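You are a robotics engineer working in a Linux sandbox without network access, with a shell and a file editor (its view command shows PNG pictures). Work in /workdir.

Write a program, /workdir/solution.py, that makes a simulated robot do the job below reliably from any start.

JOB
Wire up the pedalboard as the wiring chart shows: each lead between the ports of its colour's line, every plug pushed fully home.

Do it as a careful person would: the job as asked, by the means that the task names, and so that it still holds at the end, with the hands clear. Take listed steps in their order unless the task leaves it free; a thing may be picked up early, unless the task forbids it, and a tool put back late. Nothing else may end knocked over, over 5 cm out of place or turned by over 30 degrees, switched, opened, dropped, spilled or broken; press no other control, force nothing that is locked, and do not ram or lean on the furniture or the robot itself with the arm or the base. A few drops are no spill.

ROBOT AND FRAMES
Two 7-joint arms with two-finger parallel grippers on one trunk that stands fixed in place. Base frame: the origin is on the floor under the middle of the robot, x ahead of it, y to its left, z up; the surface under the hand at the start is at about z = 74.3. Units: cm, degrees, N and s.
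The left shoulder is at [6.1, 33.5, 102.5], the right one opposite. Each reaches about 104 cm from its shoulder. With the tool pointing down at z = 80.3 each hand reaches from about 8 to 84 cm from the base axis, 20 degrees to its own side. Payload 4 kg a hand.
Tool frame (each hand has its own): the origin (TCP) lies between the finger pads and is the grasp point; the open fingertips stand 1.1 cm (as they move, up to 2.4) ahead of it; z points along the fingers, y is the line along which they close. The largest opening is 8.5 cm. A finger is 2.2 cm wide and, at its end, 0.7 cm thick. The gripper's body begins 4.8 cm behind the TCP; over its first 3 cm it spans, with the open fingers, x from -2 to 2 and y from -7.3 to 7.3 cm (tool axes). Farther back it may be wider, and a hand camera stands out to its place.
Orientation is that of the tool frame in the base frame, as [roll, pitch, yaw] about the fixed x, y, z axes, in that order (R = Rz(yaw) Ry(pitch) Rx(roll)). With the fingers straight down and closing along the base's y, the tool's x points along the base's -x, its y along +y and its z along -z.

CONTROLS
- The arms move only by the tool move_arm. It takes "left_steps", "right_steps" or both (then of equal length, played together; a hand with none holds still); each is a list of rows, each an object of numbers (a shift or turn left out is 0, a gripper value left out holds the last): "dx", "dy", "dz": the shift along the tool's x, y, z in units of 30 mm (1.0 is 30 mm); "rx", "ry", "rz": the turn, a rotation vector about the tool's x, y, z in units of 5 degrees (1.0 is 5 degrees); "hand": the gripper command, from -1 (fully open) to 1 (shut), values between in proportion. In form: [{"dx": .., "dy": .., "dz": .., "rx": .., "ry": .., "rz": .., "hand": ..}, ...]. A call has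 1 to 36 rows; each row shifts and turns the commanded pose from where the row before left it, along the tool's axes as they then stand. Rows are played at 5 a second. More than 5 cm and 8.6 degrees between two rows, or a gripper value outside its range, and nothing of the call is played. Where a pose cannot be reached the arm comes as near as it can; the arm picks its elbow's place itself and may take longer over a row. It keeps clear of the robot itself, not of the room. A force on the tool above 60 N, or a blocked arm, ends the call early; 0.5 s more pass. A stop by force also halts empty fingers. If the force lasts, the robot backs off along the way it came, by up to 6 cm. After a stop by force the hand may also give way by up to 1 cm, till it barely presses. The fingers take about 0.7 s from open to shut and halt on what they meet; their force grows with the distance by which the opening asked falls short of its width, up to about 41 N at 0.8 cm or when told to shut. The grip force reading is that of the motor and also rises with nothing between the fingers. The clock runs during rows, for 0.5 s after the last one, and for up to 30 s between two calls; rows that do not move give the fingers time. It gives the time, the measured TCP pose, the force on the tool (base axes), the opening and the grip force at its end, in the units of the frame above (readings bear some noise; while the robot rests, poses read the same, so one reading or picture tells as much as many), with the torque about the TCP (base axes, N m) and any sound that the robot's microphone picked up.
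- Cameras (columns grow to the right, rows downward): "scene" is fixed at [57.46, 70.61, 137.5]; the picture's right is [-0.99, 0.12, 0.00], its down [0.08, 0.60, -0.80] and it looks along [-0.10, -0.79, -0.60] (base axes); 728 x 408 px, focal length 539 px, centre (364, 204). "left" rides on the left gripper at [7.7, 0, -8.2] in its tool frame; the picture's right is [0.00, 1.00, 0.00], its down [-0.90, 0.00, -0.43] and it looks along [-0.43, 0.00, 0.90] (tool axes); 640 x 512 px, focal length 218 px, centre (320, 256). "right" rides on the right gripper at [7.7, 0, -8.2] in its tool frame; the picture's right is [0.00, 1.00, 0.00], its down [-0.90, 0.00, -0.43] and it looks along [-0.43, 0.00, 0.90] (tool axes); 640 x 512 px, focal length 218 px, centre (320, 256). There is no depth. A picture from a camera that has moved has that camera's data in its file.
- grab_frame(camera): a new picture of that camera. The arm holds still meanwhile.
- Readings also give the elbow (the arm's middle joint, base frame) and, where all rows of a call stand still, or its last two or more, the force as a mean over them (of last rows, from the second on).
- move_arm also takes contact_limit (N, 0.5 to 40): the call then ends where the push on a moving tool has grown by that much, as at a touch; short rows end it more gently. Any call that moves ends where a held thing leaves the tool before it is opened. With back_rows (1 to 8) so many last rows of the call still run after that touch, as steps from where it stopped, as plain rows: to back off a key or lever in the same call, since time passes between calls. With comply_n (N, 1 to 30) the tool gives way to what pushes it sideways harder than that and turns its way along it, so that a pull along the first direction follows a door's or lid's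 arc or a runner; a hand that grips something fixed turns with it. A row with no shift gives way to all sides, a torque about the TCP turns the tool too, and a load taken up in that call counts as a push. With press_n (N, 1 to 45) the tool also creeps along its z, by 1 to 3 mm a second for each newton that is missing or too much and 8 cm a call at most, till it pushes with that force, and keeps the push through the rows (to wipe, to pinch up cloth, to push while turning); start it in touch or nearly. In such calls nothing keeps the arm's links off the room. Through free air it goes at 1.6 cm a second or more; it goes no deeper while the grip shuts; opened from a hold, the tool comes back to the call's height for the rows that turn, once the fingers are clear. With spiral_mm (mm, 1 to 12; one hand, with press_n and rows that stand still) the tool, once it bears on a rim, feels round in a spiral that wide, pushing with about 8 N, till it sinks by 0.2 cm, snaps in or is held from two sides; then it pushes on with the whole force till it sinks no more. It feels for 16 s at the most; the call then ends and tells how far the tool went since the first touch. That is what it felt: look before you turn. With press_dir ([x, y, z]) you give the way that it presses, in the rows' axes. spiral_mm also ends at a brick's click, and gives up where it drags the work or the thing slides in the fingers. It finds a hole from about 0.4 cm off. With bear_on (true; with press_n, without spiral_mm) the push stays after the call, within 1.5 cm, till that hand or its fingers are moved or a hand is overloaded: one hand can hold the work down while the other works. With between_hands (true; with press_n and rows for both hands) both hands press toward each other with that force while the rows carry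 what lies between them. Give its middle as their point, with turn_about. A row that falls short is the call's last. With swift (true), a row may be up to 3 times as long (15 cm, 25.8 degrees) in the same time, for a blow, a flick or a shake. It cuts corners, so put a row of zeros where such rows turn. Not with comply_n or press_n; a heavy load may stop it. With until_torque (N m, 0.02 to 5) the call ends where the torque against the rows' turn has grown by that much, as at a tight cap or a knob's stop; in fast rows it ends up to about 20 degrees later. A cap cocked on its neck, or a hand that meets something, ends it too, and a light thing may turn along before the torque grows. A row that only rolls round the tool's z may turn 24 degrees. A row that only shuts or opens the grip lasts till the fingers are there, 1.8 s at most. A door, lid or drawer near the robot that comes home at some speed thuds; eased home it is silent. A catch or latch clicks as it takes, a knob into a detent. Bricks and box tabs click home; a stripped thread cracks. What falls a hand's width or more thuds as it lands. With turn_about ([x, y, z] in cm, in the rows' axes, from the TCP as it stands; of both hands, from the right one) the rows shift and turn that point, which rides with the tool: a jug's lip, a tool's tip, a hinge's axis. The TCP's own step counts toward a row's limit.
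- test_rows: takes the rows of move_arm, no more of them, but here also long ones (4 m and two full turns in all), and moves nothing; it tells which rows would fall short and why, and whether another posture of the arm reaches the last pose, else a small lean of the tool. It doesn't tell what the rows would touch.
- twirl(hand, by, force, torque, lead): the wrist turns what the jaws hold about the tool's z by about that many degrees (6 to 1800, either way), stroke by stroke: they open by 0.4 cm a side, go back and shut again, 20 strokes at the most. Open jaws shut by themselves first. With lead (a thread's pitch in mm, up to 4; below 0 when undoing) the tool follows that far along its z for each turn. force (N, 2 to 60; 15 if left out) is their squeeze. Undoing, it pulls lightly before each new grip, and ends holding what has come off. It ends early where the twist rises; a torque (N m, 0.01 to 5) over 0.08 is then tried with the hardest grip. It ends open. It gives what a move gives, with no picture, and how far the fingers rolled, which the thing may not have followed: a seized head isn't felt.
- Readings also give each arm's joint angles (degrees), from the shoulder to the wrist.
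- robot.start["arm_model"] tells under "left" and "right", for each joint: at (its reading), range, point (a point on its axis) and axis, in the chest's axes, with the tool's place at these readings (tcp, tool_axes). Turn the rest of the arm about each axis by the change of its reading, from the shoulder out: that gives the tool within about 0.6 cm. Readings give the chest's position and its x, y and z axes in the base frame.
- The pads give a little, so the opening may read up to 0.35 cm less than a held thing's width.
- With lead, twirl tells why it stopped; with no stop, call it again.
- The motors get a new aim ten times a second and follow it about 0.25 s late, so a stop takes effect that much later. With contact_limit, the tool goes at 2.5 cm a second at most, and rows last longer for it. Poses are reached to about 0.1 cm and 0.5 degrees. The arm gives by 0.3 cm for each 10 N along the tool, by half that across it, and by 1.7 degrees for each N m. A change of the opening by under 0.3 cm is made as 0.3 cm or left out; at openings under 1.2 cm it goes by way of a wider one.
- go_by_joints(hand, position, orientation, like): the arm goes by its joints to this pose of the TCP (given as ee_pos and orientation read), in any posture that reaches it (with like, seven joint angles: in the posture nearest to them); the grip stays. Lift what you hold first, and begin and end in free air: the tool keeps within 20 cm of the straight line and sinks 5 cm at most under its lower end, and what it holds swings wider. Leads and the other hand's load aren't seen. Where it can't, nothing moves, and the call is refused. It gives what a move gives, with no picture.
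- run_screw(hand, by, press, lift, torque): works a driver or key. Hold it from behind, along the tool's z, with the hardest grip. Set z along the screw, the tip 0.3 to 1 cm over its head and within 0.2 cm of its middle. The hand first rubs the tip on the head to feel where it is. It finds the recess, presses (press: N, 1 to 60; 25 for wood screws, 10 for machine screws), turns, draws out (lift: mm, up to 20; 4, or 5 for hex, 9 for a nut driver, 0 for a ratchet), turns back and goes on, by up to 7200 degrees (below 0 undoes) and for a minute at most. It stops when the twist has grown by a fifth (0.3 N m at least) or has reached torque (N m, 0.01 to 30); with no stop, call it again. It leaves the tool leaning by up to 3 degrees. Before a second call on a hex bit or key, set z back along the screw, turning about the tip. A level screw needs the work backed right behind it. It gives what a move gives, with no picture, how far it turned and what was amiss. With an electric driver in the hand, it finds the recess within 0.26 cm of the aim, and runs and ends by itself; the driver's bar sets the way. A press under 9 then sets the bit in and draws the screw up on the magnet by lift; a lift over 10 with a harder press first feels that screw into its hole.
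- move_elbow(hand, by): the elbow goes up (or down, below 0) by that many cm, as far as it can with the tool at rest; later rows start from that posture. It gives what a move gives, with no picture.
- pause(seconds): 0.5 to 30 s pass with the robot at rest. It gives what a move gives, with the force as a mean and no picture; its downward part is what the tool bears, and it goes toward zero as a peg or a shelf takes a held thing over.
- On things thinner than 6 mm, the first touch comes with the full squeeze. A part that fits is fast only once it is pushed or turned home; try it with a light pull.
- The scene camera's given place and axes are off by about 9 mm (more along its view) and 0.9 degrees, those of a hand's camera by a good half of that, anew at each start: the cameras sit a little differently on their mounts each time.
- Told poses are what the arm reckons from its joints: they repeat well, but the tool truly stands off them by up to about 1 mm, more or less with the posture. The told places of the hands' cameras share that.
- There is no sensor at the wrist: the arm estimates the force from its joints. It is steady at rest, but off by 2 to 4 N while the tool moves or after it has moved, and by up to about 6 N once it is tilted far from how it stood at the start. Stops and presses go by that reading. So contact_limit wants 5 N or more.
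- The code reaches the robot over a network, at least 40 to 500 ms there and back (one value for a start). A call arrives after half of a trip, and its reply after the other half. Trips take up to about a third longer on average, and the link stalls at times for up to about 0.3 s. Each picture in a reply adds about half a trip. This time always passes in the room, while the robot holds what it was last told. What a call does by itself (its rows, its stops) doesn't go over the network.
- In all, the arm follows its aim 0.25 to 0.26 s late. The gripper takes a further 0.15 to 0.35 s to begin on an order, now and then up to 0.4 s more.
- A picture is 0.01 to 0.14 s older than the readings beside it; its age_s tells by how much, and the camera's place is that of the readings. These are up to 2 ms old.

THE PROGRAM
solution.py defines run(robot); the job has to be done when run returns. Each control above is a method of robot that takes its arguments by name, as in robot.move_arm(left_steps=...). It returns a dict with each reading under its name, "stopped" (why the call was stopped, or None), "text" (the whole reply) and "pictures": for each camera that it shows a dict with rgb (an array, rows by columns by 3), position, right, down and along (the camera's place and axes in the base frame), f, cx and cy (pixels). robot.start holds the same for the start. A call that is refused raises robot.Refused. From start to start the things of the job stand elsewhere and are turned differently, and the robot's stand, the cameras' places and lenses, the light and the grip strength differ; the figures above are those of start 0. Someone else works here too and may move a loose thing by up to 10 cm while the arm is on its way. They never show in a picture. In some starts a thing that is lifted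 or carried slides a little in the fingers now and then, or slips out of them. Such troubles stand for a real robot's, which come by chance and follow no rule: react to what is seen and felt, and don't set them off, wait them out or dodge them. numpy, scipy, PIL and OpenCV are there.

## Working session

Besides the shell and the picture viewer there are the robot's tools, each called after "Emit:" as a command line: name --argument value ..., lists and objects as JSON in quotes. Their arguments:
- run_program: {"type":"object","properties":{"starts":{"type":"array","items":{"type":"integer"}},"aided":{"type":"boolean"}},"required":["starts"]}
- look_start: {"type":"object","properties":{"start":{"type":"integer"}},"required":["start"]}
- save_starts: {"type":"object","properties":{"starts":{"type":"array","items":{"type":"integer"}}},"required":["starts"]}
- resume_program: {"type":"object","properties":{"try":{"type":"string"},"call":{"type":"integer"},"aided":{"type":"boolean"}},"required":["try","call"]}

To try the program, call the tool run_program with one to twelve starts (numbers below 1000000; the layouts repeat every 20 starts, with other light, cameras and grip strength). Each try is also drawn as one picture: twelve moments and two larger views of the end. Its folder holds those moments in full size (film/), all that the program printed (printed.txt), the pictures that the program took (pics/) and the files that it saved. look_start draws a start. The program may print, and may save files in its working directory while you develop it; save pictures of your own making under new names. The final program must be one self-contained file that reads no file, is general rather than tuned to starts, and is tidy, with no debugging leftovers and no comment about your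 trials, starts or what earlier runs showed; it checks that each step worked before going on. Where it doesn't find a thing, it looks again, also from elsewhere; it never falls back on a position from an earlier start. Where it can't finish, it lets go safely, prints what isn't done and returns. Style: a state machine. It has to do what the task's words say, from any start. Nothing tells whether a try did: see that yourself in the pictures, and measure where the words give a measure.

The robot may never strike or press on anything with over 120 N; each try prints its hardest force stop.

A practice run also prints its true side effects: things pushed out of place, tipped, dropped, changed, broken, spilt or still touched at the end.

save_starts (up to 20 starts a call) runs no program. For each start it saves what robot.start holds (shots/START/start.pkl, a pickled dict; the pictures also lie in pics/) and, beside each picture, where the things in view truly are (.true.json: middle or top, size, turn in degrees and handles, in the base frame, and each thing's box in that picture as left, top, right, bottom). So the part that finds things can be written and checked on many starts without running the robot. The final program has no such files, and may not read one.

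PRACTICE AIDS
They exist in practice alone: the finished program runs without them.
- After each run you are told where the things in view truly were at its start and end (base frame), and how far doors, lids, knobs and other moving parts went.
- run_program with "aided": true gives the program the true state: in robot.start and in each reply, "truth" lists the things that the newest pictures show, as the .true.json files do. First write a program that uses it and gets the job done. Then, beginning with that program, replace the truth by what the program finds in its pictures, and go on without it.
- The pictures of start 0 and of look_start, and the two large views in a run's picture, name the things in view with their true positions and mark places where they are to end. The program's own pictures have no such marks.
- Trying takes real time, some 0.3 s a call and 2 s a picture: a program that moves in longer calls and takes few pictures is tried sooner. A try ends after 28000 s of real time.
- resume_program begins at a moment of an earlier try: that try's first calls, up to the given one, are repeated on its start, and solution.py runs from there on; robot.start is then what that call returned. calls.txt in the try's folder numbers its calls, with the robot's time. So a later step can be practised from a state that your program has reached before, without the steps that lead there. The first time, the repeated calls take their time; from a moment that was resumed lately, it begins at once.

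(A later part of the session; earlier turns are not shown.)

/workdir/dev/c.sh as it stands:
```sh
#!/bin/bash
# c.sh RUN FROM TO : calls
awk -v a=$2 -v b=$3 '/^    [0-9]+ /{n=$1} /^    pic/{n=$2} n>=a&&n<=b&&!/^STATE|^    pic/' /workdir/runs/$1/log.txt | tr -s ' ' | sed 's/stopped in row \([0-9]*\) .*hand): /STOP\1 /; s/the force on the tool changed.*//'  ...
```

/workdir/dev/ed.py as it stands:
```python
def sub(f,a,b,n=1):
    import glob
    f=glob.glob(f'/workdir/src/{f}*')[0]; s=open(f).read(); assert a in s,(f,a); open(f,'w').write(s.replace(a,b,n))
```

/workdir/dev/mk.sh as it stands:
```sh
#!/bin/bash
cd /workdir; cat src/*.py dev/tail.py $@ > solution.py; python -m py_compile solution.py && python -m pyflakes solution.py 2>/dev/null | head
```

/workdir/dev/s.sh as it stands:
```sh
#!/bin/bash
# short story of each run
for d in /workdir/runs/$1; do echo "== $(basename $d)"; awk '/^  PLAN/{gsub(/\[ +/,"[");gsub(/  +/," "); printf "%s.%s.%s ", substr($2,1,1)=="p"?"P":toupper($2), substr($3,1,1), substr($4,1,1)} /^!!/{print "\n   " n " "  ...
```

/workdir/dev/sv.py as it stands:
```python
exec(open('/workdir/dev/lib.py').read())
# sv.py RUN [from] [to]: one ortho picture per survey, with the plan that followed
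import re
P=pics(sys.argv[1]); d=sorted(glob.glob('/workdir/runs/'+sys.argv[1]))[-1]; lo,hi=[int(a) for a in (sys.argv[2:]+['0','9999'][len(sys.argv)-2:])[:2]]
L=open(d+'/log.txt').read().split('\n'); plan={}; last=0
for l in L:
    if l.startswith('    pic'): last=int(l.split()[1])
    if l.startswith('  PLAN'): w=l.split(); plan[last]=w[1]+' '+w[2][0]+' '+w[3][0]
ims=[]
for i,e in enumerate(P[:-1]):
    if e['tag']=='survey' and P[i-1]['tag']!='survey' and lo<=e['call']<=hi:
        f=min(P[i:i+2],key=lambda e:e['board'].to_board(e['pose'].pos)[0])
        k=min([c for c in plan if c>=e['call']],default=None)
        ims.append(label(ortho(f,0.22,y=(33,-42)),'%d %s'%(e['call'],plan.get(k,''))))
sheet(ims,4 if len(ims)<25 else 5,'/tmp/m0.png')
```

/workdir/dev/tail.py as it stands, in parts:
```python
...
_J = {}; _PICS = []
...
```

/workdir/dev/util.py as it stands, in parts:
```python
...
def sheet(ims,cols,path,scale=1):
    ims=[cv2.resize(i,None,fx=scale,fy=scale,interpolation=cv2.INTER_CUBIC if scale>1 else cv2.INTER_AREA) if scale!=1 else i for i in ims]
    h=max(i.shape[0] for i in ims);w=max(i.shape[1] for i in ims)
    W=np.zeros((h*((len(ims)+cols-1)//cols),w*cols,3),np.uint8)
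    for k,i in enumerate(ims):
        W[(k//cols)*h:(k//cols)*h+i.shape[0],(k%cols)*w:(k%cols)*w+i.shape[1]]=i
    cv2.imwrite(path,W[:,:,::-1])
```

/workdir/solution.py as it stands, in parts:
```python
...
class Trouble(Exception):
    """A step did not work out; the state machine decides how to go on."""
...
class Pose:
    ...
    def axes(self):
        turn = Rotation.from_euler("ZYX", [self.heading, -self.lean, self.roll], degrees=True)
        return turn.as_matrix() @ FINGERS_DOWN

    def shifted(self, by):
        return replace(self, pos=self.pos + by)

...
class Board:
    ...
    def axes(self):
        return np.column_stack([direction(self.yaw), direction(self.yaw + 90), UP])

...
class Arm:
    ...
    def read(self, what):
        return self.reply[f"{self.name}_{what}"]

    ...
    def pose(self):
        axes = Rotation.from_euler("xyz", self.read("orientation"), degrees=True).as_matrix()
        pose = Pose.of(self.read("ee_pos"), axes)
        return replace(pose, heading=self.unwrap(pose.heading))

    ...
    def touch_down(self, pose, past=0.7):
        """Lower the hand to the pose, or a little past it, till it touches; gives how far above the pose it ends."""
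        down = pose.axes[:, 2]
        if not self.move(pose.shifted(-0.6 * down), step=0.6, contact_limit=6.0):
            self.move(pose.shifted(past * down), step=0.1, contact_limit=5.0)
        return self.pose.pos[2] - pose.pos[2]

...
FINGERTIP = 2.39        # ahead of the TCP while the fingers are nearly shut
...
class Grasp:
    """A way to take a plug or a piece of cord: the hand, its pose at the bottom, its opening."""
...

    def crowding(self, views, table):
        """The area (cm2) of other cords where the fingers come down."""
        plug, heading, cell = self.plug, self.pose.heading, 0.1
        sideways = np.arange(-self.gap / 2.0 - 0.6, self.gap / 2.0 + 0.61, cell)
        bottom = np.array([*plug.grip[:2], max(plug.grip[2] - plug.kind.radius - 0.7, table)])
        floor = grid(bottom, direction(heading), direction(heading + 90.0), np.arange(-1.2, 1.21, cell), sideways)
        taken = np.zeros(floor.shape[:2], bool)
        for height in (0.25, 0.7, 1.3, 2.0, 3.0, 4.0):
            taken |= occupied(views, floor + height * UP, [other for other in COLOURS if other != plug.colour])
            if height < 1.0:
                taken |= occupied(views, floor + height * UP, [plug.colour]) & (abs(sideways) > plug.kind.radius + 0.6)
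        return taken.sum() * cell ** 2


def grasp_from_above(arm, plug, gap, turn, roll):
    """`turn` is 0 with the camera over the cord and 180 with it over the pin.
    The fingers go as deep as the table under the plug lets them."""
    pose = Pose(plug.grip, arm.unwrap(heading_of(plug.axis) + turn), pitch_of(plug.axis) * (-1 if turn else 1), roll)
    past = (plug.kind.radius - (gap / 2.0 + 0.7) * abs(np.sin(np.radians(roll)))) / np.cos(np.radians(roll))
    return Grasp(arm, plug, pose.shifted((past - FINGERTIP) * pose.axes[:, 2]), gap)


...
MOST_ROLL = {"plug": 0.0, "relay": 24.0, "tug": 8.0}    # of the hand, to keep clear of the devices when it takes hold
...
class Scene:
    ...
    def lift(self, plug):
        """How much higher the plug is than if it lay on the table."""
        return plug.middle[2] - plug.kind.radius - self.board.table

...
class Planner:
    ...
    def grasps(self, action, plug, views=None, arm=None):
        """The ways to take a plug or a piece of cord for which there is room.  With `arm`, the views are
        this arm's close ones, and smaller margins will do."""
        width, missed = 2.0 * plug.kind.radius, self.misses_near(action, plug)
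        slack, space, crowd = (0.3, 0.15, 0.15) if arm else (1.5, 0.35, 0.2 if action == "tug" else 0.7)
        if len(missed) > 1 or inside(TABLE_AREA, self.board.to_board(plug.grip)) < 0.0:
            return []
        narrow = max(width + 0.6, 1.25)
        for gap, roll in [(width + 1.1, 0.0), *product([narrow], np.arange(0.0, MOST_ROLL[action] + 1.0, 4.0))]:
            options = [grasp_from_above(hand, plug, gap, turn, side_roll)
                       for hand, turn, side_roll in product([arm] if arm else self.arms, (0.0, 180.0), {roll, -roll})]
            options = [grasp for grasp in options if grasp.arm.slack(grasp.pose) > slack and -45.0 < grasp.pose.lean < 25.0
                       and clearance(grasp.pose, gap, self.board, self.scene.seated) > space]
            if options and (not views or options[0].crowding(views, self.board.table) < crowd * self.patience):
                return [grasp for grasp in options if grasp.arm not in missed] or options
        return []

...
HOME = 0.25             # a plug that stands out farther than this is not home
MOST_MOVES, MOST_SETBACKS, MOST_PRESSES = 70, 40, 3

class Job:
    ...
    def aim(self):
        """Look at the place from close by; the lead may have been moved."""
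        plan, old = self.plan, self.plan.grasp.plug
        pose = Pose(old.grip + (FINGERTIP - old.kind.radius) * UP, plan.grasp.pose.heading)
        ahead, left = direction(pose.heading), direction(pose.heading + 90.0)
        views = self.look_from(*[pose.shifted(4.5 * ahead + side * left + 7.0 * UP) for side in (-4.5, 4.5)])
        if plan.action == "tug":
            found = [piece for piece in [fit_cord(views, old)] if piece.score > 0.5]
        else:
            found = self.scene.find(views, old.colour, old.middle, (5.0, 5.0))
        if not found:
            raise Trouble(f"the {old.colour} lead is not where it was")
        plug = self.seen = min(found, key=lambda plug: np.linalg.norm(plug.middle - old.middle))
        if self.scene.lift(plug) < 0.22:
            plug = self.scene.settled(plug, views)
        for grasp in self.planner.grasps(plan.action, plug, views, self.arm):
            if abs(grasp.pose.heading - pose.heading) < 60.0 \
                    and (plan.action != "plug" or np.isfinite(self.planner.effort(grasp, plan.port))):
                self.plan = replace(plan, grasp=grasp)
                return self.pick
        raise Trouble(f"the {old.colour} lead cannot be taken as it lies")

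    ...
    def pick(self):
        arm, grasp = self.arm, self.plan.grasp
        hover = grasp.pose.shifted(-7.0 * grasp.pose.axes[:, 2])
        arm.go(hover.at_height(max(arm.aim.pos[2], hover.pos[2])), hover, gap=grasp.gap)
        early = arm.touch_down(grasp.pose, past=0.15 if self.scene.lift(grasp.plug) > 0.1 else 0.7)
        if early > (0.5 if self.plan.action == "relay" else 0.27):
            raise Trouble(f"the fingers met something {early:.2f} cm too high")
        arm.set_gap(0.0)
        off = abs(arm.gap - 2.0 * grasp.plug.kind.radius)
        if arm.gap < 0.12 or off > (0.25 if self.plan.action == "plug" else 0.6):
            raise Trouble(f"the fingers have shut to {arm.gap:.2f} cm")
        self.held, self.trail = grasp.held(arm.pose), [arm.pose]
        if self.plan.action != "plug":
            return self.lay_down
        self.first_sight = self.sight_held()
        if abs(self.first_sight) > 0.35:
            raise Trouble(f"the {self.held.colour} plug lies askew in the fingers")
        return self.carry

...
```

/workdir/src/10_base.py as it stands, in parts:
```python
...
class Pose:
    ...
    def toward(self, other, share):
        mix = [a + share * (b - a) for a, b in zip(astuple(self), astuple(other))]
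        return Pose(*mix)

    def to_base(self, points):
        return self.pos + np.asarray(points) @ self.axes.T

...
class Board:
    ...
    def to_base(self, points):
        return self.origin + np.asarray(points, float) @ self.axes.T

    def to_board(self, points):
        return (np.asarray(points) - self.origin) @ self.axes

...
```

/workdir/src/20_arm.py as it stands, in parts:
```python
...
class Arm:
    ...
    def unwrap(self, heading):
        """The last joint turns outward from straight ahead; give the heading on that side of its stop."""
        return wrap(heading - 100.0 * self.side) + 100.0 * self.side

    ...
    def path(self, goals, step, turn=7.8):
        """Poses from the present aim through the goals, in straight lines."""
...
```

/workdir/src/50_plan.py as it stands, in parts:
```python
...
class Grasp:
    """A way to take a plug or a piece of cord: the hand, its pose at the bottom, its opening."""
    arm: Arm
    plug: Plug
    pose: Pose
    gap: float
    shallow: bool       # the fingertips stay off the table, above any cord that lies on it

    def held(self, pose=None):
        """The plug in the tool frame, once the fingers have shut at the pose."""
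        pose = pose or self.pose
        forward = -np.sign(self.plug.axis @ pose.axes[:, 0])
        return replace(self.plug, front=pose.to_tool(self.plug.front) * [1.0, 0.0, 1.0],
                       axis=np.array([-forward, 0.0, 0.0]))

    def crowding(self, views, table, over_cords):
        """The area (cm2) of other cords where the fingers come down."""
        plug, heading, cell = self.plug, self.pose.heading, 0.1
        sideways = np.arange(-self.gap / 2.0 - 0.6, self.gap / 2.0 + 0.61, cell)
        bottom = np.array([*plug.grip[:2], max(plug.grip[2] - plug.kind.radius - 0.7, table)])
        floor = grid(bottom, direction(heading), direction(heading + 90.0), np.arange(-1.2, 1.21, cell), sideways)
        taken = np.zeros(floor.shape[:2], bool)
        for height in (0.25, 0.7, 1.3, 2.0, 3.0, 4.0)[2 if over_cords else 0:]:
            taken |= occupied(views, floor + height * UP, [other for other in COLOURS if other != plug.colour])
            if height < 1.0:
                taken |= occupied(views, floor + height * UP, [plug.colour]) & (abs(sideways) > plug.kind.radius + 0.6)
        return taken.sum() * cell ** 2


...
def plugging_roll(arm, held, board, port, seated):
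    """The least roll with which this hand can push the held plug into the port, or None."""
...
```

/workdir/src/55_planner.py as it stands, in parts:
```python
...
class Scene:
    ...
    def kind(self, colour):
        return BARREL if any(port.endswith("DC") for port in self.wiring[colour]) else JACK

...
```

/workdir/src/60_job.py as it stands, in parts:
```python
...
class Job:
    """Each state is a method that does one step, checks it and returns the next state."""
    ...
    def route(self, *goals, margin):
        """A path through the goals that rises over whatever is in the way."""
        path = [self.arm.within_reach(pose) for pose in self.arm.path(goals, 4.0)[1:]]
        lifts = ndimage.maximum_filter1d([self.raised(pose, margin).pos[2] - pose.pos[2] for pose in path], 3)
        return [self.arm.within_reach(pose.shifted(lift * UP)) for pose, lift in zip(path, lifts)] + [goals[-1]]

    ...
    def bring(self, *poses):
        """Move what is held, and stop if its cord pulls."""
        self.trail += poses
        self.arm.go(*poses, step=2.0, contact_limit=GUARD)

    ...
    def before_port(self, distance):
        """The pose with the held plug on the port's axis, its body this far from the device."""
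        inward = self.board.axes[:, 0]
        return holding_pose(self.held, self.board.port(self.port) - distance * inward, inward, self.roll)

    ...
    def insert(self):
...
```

View /tmp/m0.png

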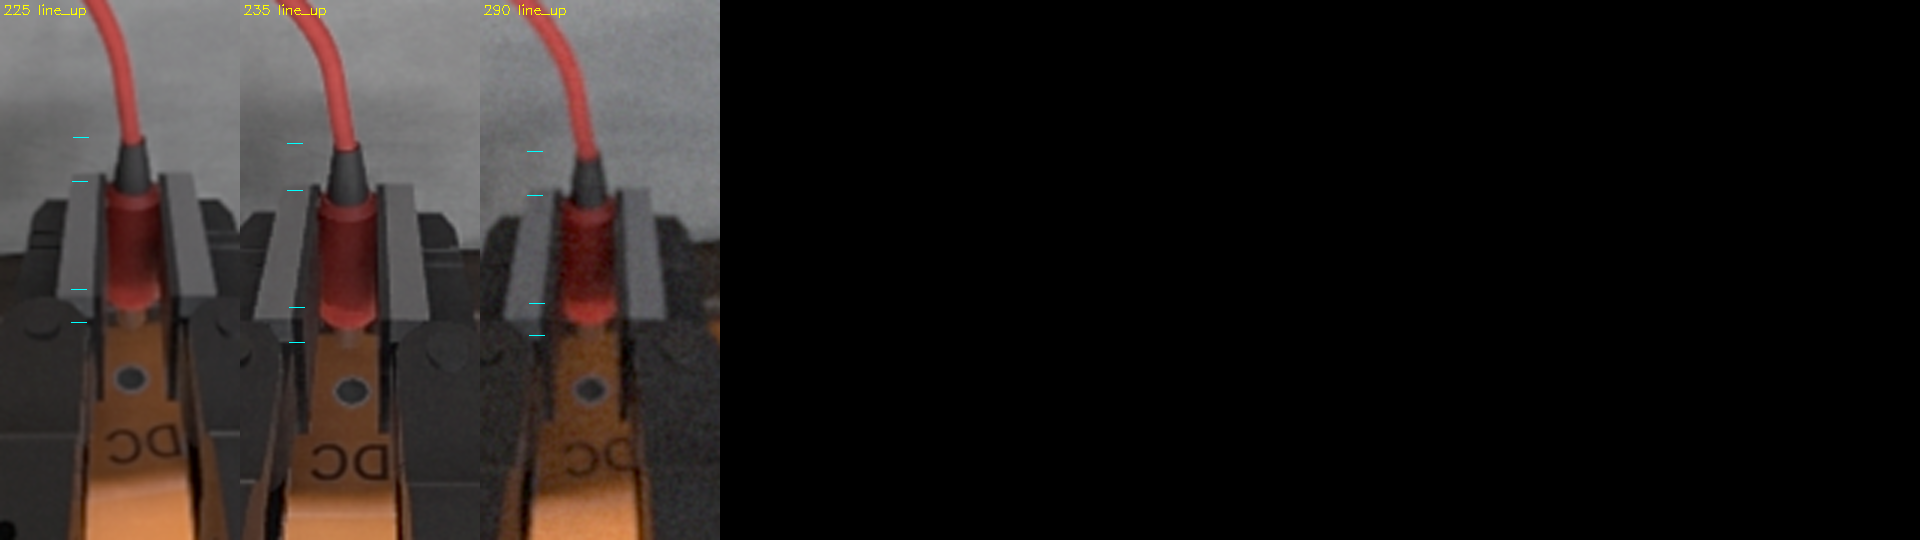

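```bash
cd /workdir && python - <<'E'
exec(open('/workdir/dev/ed.py').read())
sub('50','''    shallow: bool       # the fingertips stay off the table, above any cord that lies on it
''','''    shallow: bool       # the fingertips stay off the table, so that they pass over a thin cord
''')
sub('50','[2 if over_cords else 0:]','[2 if self.shallow else 0:]')
sub('50','def crowding(self, views, table, over_cords):','def crowding(self, views, table):')
sub('50','def grasp_from_above(arm, plug, gap, turn, roll):','def grasp_from_above(arm, plug, gap, turn, roll, shallow):')
sub('50','''    return Grasp(arm, plug, pose.shifted((past - FINGERTIP) * pose.axes[:, 2]), gap)''','''    return Grasp(arm, plug, pose.shifted((past - FINGERTIP - 0.3 * shallow) * pose.axes[:, 2]), gap, shallow)''')
sub('55','''        for gap, roll in [(width + 1.1, 0.0), *product([narrow], np.arange(0.0, MOST_ROLL[action] + 1.0, 4.0))]:
            options = [grasp_from_above(hand, plug, gap, turn, side_roll)
''','''        ways = [(width + 1.1, 0.0, False), *product([narrow], np.arange(0.0, MOST_ROLL[action] + 1.0, 4.0), [False])]
        for gap, roll, shallow in ways + [(narrow, 0.0, True)] * (action == "relay"):
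            options = [grasp_from_above(hand, plug, gap, turn, side_roll, shallow)
''')
sub('60','''        early = arm.touch_down(grasp.pose, past=0.15 if self.scene.lift(grasp.plug) > 0.1 else 0.7)
        if early > (0.5 if self.plan.action == "relay" else 0.27):''','''        on_table = self.scene.lift(grasp.plug) < 0.1 and not grasp.shallow
        early = arm.touch_down(grasp.pose, past=0.7 if on_table else 0.0)
        if early > (0.4 if self.plan.action == "relay" else 0.27):''')
sub('60','''        raise Trouble(f"the {old.colour} lead cannot be taken as it lies")''','''        self.planner.misses.append(plan)        # counts twice, for a second look would show the same
        raise Trouble(f"the {old.colour} lead cannot be taken as it lies")''')
sub('60','MOST_MOVES, MOST_SETBACKS, MOST_PRESSES = 70, 40, 3','MOST_MOVES, MOST_SETBACKS, MOST_PRESSES = 100, 60, 3')
E
dev/mk.sh; grep -c . solution.py
```

```text
1298
```

Emit:
run_program --starts '[1015,2006,3003,4002]'

```text
start 1015: the program ran to its end; ended at 991 s after 456 calls; force stops 0; side effects: none; picture: runs/018_start1015/film.png
truly, at the start (base frame, cm): yellow patch lead middle [35.0, -14.5, 74.4]; yellow plug middle [39.4, 5.5, 74.7], turned 80.0 degrees; yellow plug middle [31.1, -34.5, 74.6], turned -8.0 degrees; green patch lead middle [47.1, -4.0, 74.5]; green plug middle [46.7, 16.5, 74.6], turned -167.0 degrees; green plug middle [46.9, -24.4, 74.6], turned 2.0 degrees; red power lead middle [38.6, -6.2, 74.3]; red plug middle [38.5, 16.2, 74.6], turned 175.0 degrees; red plug middle [39.1, -28.5, 74.6], turned 10.0 degrees; white power lead middle [49.4, -14.1, 74.3]; white plug middle [44.0, 7.6, 74.6], turned 24.0 degrees; white plug middle [55.0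, -35.7, 74.6], turned 23.0 degrees; wiring chart middle [86.4, -3.1, 91.1], turned -96.0 degrees
truly, at the end (base frame, cm): yellow patch lead middle [47.7, -5.3, 76.5]; yellow plug middle [59.1, -3.0, 78.5], turned 92.0 degrees; yellow plug middle [59.1, -9.0, 78.5], turned 73.0 degrees; green patch lead middle [47.6, -20.4, 76.6]; green plug middle [59.1, -17.0, 78.5], turned 90.0 degrees; green plug middle [59.1, -24.8, 78.5], turned -35.0 degrees; red power lead middle [47.6, 8.0, 76.3]; red plug middle [58.6, 15.7, 78.5], turned 97.0 degrees; red plug middle [58.6, 1.0, 78.5], turned 79.0 degrees; white power lead middle [48.7, -1.8, 76.2]; white plug middle [58.6, 11.3, 78.5], turned 91.0 degrees; white plug middle [58.6, -13.0, 78.5], turned 42.0 degrees; blue duster middle [53.4, -68.1, 76.4], its own corners [[57.3, -66.2, 74.4], [50.9, -58.4, 74.4], [59.6, -67.8, 76.7], [49.6, -79.9, 74.4]], 22% lying open; cleaner bottle middle [38.5, -88.4, 79.4], turned -90.0 degrees; fret oil bottle middle [55.5, -88.4, 79.4], turned -90.0 degrees
seated 8 moves 20 setbacks 6 t 991.1

start 2006: the program ran to its end; ended at 950 s after 398 calls; force stops 0; side effects: none; picture: runs/018_start2006/film.png
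truly, at the start (base frame, cm): yellow patch lead middle [37.4, 11.1, 74.3]; yellow plug middle [35.9, 31.5, 74.6], turned 12.0 degrees; yellow plug middle [39.3, -9.2, 74.6], turned 25.0 degrees; green patch lead middle [61.4, 2.7, 74.3]; green plug middle [60.8, 23.1, 74.6], turned 13.0 degrees; green plug middle [62.1, -17.6, 74.6], turned 9.0 degrees; red power lead middle [42.8, 6.7, 74.3]; red plug middle [41.9, 29.0, 74.6], turned 75.0 degrees; red plug middle [44.1, -15.6, 74.6], turned 14.0 degrees; white power lead middle [58.5, 11.0, 74.3]; white plug middle [59.4, 33.3, 74.6], turned 11.0 degrees; white plug middle [57.9, -11.4, 74.6], turned 6.0 degrees; blue duster middle [58.3, -53.1, 76.4], its own corners [[62.3, -51.2, 74.4], [55.9, -43.4, 74.4], [64.6, -52.8, 76.7], [54.5, -64.9, 74.4]], 22% lying open
truly, at the end (base frame, cm): yellow patch lead middle [52.7, 9.8, 76.7]; yellow plug middle [64.1, 12.0, 78.5], turned 102.0 degrees; yellow plug middle [64.1, 6.0, 78.5], turned -75.0 degrees; green patch lead middle [53.0, -3.9, 76.7]; green plug middle [64.1, -2.0, 78.5], turned 92.0 degrees; green plug middle [64.1, -9.8, 78.5], turned 49.0 degrees; red power lead middle [52.6, 22.7, 76.3]; red plug middle [63.6, 30.7, 78.5], turned 90.0 degrees; red plug middle [63.6, 16.0, 78.5], turned -7.0 degrees; white power lead middle [57.3, 10.1, 77.2]; white plug middle [63.6, 26.3, 78.5], turned -90.0 degrees; white plug middle [63.6, 2.0, 78.5], turned -49.0 degrees; cleaner bottle middle [43.5, -73.4, 79.4], turned -90.0 degrees; blue duster middle [58.3, -53.1, 76.4], its own corners [[62.3, -51.2, 74.4], [55.9, -43.4, 74.4], [64.6, -52.8, 76.7], [54.5, -64.9, 74.4]], 22% lying open; polish bottle middle [52.0, -73.4, 79.4], turned -90.0 degrees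; fret oil bottle middle [60.5, -73.4, 79.4], turned -90.0 degrees
seated 8 moves 16 setbacks 0 t 950.0

start 3003: the program ran to its end; ended at 597 s after 286 calls; force stops 0; side effects: none; picture: runs/018_start3003/film.png
truly, at the start (base frame, cm): yellow patch lead middle [36.9, 2.8, 74.3]; yellow plug middle [38.1, 23.2, 74.6], turned 4.0 degrees; yellow plug middle [35.9, -17.5, 74.6], turned 17.0 degrees; green patch lead middle [52.1, -3.2, 74.5]; green plug middle [47.9, 16.8, 74.6], turned -170.0 degrees; green plug middle [56.6, -23.1, 74.6], turned 18.0 degrees; red power lead middle [41.5, 6.8, 74.3]; red plug middle [42.5, 29.2, 74.6], turned 70.0 degrees; red plug middle [40.7, -15.5, 74.6], turned 9.0 degrees; white power lead middle [53.8, -0.7, 74.3]; white plug middle [55.3, 21.6, 74.6], turned 10.0 degrees; white plug middle [52.7, -23.1, 74.6], turned 2.0 degrees
truly, at the end (base frame, cm): yellow patch lead middle [47.7, 4.8, 76.6]; yellow plug middle [59.1, 7.0, 78.5], turned 113.0 degrees; yellow plug middle [59.1, 1.0, 78.5], turned 45.0 degrees; green patch lead middle [47.4, -10.4, 78.0]; green plug middle [59.1, -7.0, 78.5], turned -93.0 degrees; green plug middle [59.1, -14.8, 78.5], turned -89.0 degrees; red power lead middle [47.6, 17.4, 76.3]; red plug middle [58.6, 11.0, 78.5], turned -6.0 degrees; white power lead middle [48.5, 8.8, 76.2]; white plug middle [58.6, 21.3, 78.5], turned 92.0 degrees; white plug middle [58.6, -3.0, 78.5], turned -86.0 degrees; blue duster middle [53.3, -58.1, 76.4], its own corners [[57.3, -56.2, 74.4], [50.9, -48.4, 74.4], [59.6, -57.8, 76.7], [49.5, -69.9, 74.4]], 22% lying open; cleaner bottle middle [38.5, -78.4, 79.4], turned -90.0 degrees; fret oil bottle middle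 [55.5, -78.4, 79.4], turned -90.0 degrees
seated 8 moves 11 setbacks 0 t 596.6

start 4002: the program ran to its end; ended at 731 s after 302 calls; force stops 0; side effects: none; picture: runs/018_start4002/film.png
truly, at the start (base frame, cm): yellow patch lead middle [42.4, 11.9, 74.3]; yellow plug middle [44.3, 32.2, 74.6], turned 3.0 degrees; yellow plug middle [40.9, -8.5, 74.6], turned 16.0 degrees; green patch lead middle [57.5, 13.7, 74.3]; green plug middle [58.6, 34.0, 74.6], turned 8.0 degrees; green plug middle [56.5, -6.7, 74.6], turned 4.0 degrees; red power lead middle [54.1, 7.4, 74.3]; red plug middle [53.5, 29.8, 74.6], turned 74.0 degrees; red plug middle [55.0, -15.0, 74.6], turned 13.0 degrees; white power lead middle [66.3, 14.6, 74.3]; white plug middle [66.9, 36.9, 74.6], turned 12.0 degrees; white plug middle [65.9, -7.8, 74.6], turned 6.0 degrees
truly, at the end (base frame, cm): yellow patch lead middle [57.7, 14.8, 76.7]; yellow plug middle [69.1, 17.0, 78.5], turned 98.0 degrees; yellow plug middle [69.1, 11.0, 78.5], turned 33.0 degrees; green patch lead middle [57.6, -0.2, 76.6]; green plug middle [69.1, 3.0, 78.5], turned 97.0 degrees; green plug middle [69.1, -4.8, 78.5], turned 40.0 degrees; red power lead middle [57.4, 27.0, 76.3]; red plug middle [68.6, 35.7, 78.5], turned 90.0 degrees; red plug middle [68.6, 21.0, 78.5], turned 0.0 degrees; white power lead middle [58.6, 18.6, 76.1]; white plug middle [68.6, 31.3, 78.5], turned 90.0 degrees; white plug middle [68.6, 7.0, 78.5], turned 99.0 degrees; cleaner bottle middle [48.5, -68.4, 79.4], turned -90.0 degrees; polish bottle middle [57.0, -68.4, 79.4], turned -90.0 degrees; blue duster middle [63.3, -48.1, 76.4], its own corners [[67.3, -46.2, 74.4], [60.9, -38.4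, 74.4], [69.6, -47.8, 76.7], [59.5, -59.9, 74.4]], 22% lying open; fret oil bottle middle [65.5, -68.4, 79.4], turned -90.0 degrees
seated 8 moves 12 setbacks 0 t 730.9
```

```bash
cd /workdir && dev/s.sh '018*' | grep -v "^$"; python dev/sv.py 018_start1015
```

```text
== 018_start1015
RELAY.r.w P.r.g P.l.g 
   82 !! aim: the green lead cannot be taken as it lies
RELAY.l.g 
   98 !! pick: the fingers met something 0.82 cm too high
RELAY.r.g 
   115 !! pick: the fingers met something 0.58 cm too high
TUG.r.g 
   131 !! pick: the fingers met something 0.38 cm too high
TUG.l.g 
   148 !! pick: the fingers met something 0.39 cm too high
TUG.l.g P.l.g spiral(192) P.r.y spiral(217) P.r.y 
   228 !! aim: the yellow lead cannot be taken as it lies
RELAY.r.y P.r.y spiral(272) P.r.w P.l.w P.r.r TUG.r.r TUG.r.r TUG.l.r P.l.r 
     SEATS {'-0.14, '-0.12, '-0.06, '-0.08, '-0.06, '-0.1, '-0.01, '-0.04}
== 018_start2006
RELAY.l.g TUG.r.g RELAY.l.w RELAY.l.g P.r.g RELAY.l.g P.l.g RELAY.l.w P.r.y P.l.y P.r.w P.l.w P.l.r TUG.l.r TUG.l.r P.l.r 
     SEATS {'-0.1, '-0.12, '-0.06, '-0.08, '-0.07, '-0.08, '-0.03, '-0.0}
== 018_start3003
RELAY.l.w RELAY.r.g RELAY.r.w P.r.g P.l.g P.r.y P.l.y P.r.w P.l.w P.r.r P.l.r 
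     SEATS {'-0.11, '-0.08, '-0.06, '-0.08, '-0.05, '-0.08, '-0.02, '-0.02}
== 018_start4002
RELAY.r.w TUG.l.w RELAY.l.g P.r.g P.l.g P.l.y P.l.y RELAY.r.w P.l.w P.l.w P.l.r P.l.r 
     SEATS {'-0.13, '-0.14, '-0.08, '-0.08, '-0.08, '-0.12, '-0.02, '-0.02}
```

View /tmp/m0.png

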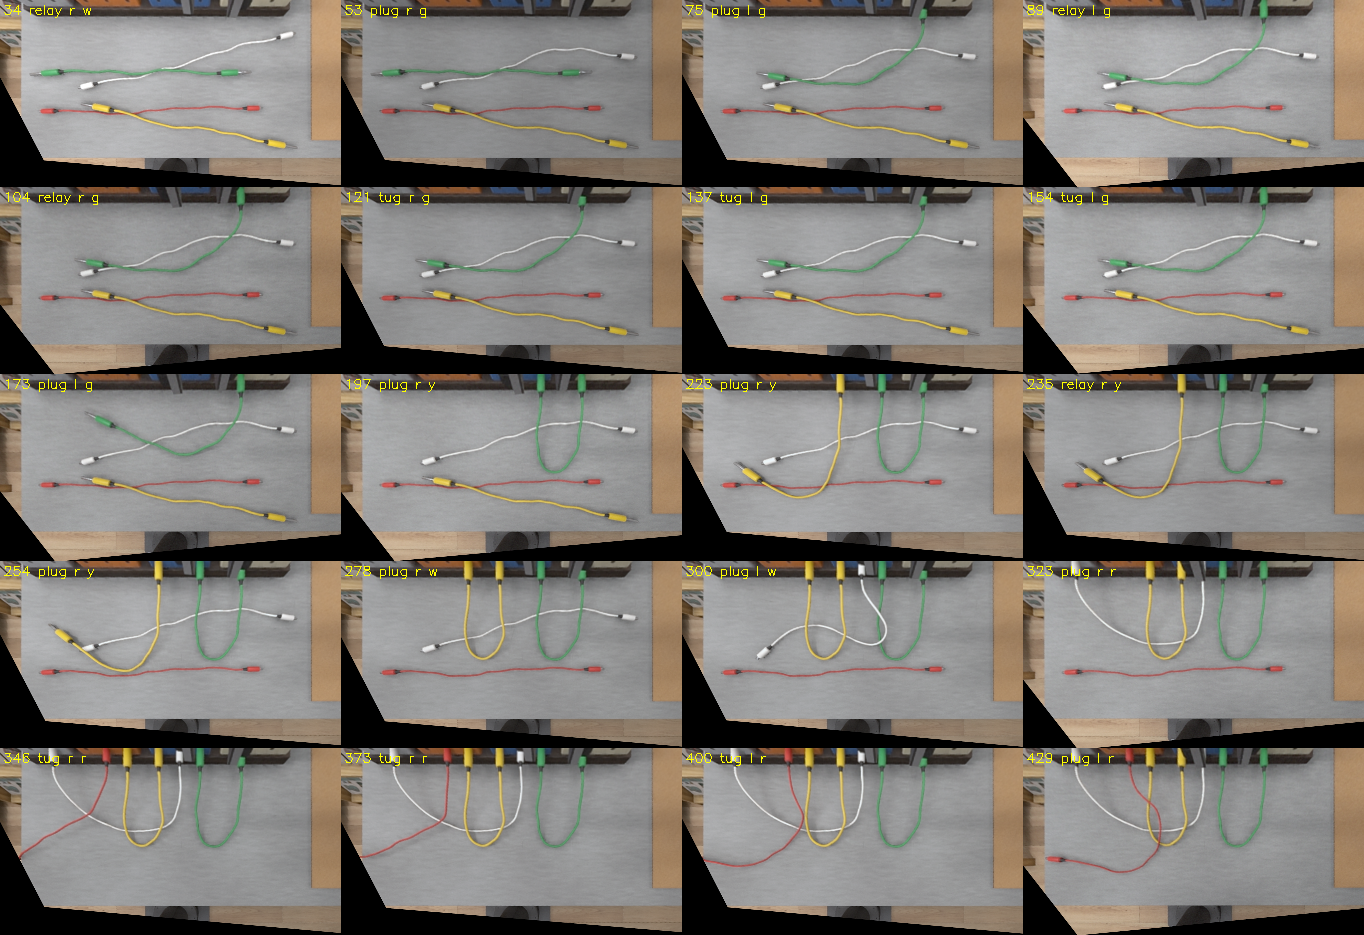

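```bash
cd /workdir && dev/c.sh 018_start1015 325 341 130; python dev/res.py 018_start1015 321; cat >> /tmp/res.py <<'E'
def carry(self):
    arm, scene, colour = self.arm, self.scene, self.held.colour
    self.port = self.plan.port
    self.roll = plugging_roll(arm, self.held, self.board, self.port, scene.seated) or 0.0
    start, end = arm.aim, self.before_port(self.held.kind.pin + 1.5)
    (x0, y0, _), (x1, y1, _) = self.board.to_board([start.pos, end.pos])
    end = replace(end, heading=arm.unwrap(end.heading))
    W=[(x0,y0,1.5,0),(-26,-20,2,0.3),(-26,-12,9,0.8),(-24,-3,16,1),(-14,y1,16,1),(x1-4,y1,10,1),(x1,y1,5,1)]
    for x,y,z,s in W:
        self.bring(*self.route(replace(start.toward(end,s),pos=self.board.to_base([x,y,z])),margin=0.3))
        _J['job'].arm.robot.grab_frame(camera='scene')
    self.bring(end)
    return self.line_up
Job.carry=carry
def choose(self,c=Job.choose):
    return None if self.moves else c(self)
Job.choose=choose
E
dev/mk.sh /tmp/res.py
```

```text
 loose r[-20.62 -22.36 -3.95] h-89 p0 s0.93 | r[-21.32 21.99 -3.95] h93 p0 s0.90
 326 l 3 t710 [-13.27 -11.02 25.81] h5 l-0 r-0 F [ 0. -1.1 1.9] gap 2.39 
 327 l go_by_joints {'hand': 'left', 'posi': [40.0, 55.0, 104.3], 'orie': [180.0, 0.0, -120.0], 'like': [-40.0, 18.0, 10.0, 90.0, 
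 PLAN plug right r[-20.62 -22.36 -3.95] h-89 p0 s0.93 heading -89 roll 0 gap 2.2 -> FUZZ DC None
 328 r 11 t718 [-16.1 -26.53 4.89] h-89 l-0 r0 F [-0.2 -1.1 -1.5] gap 2.39 
 330 r 6 t720 [-25.01 -26.65 4.86] h-89 l-0 r0 F [ 0.4 0.6 -1.6] gap 2.39 
 aimed plug right r[-20.7 -22.45 -3.9 ] h-89 p1 s1.00 heading -89 roll 0 gap 2.2 -> FUZZ DC None
 332 r 3 t722 [-20.73 -22.2 4.91] h-89 l-0 r0 F [-0.4 -0.5 -0.9] gap 2.09 
 333 r 11 {'cont': 6.0} t726 [-20.69 -22.26 -1.5 ] h-89 l-0 r0 F [ 0.1 -0.1 -0.9] gap 2.09 
 334 r 13 {'cont': 5.0} t729 [-20.69 -22.25 -2.08] h-89 l-0 r0 F [ 0. -0.5 -1.4] gap 2.09 STOP10 
 335 r 1 t730 [-20.7 -22.25 -2.05] h-89 l-0 r0 F [ 0. 0. -0.8] gap 1.16 
 SIGHT -0.05999999999999872
 337 r 2 {'cont': 9.0} t733 [-20.7 -22.21 1.54] h-89 l-0 r0 F [ 0.4 0. -1.3] gap 1.16 
 338 r 34 {'cont': 9.0} t755 [-3.88 7.01 1.86] h-0 l-0 r-0 F [ 0.1 0.6 -1.8] gap 1.16 
 SIGHT 1.3322676295501878e-15
 340 r 1 t757 [-2.82 7.02 1.99] h-0 l-0 r-0 F [ 0.1 0.7 -1.1] gap 1.16 
 341 r 22 {'cont': 24.0} t762 [-1.47 7.07 1.87] h-0 l-0 r-0 F [-0.8 0.7 -1.3] gap 1.16 snap STOP21 
['AMP INPUT', 'ECHO DC', 'ECHO IN', 'ECHO OUT', 'FUZZ OUT', 'POWER 2'] left
```

Emit:
resume_program --try "018_start1015" --call 321

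```text
start 1015: the program ran to its end; ended at 783 s after 40 calls; force stops 0; side effects: none; picture: runs/019_start1015/film.png
truly, at the start (base frame, cm): yellow patch lead middle [35.0, -14.5, 74.4]; yellow plug middle [39.4, 5.5, 74.7], turned 80.0 degrees; yellow plug middle [31.1, -34.5, 74.6], turned -8.0 degrees; green patch lead middle [47.1, -4.0, 74.5]; green plug middle [46.7, 16.5, 74.6], turned -167.0 degrees; green plug middle [46.9, -24.4, 74.6], turned 2.0 degrees; red power lead middle [38.6, -6.2, 74.3]; red plug middle [38.5, 16.2, 74.6], turned 175.0 degrees; red plug middle [39.1, -28.5, 74.6], turned 10.0 degrees; white power lead middle [49.4, -14.1, 74.3]; white plug middle [44.0, 7.6, 74.6], turned 24.0 degrees; white plug middle [55.0, -35.7, 74.6], turned 23.0 degrees; wiring chart middle [86.4, -3.1, 91.1], turned -96.0 degrees
truly, at the end (base frame, cm): yellow patch lead middle [47.8, -5.2, 76.5]; yellow plug middle [59.1, -3.0, 78.5], turned 92.0 degrees; yellow plug middle [59.1, -9.0, 78.5], turned 72.0 degrees; green patch lead middle [47.6, -20.4, 76.6]; green plug middle [59.1, -17.0, 78.5], turned 90.0 degrees; green plug middle [59.1, -24.8, 78.5], turned -35.0 degrees; red power lead middle [41.2, 1.7, 75.4]; red plug middle [38.4, 16.3, 74.6], turned 159.0 degrees; red plug middle [58.6, 1.0, 78.5], turned -10.0 degrees; white power lead middle [48.7, -1.8, 76.2]; white plug middle [58.6, 11.3, 78.5], turned 91.0 degrees; white plug middle [58.6, -13.0, 78.5], turned 42.0 degrees; wiring chart middle [86.4, -3.1, 91.1], turned -96.0 degrees
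seated 7 moves 1 setbacks 0 t 782.7
```

```bash
cd /workdir && python - <<'E'
import sys,glob; sys.path.insert(0,'dev'); from util import *
fs=sorted(glob.glob('runs/019_start1015/pics/*scene.png'),key=lambda f:int(f.split('/')[-1].split('_')[0]))[-7:]
sheet([cv2.imread(f)[60:400,250:640,::-1] for f in fs],4,'/tmp/m0.png')
E
```

```text
(no output)
```

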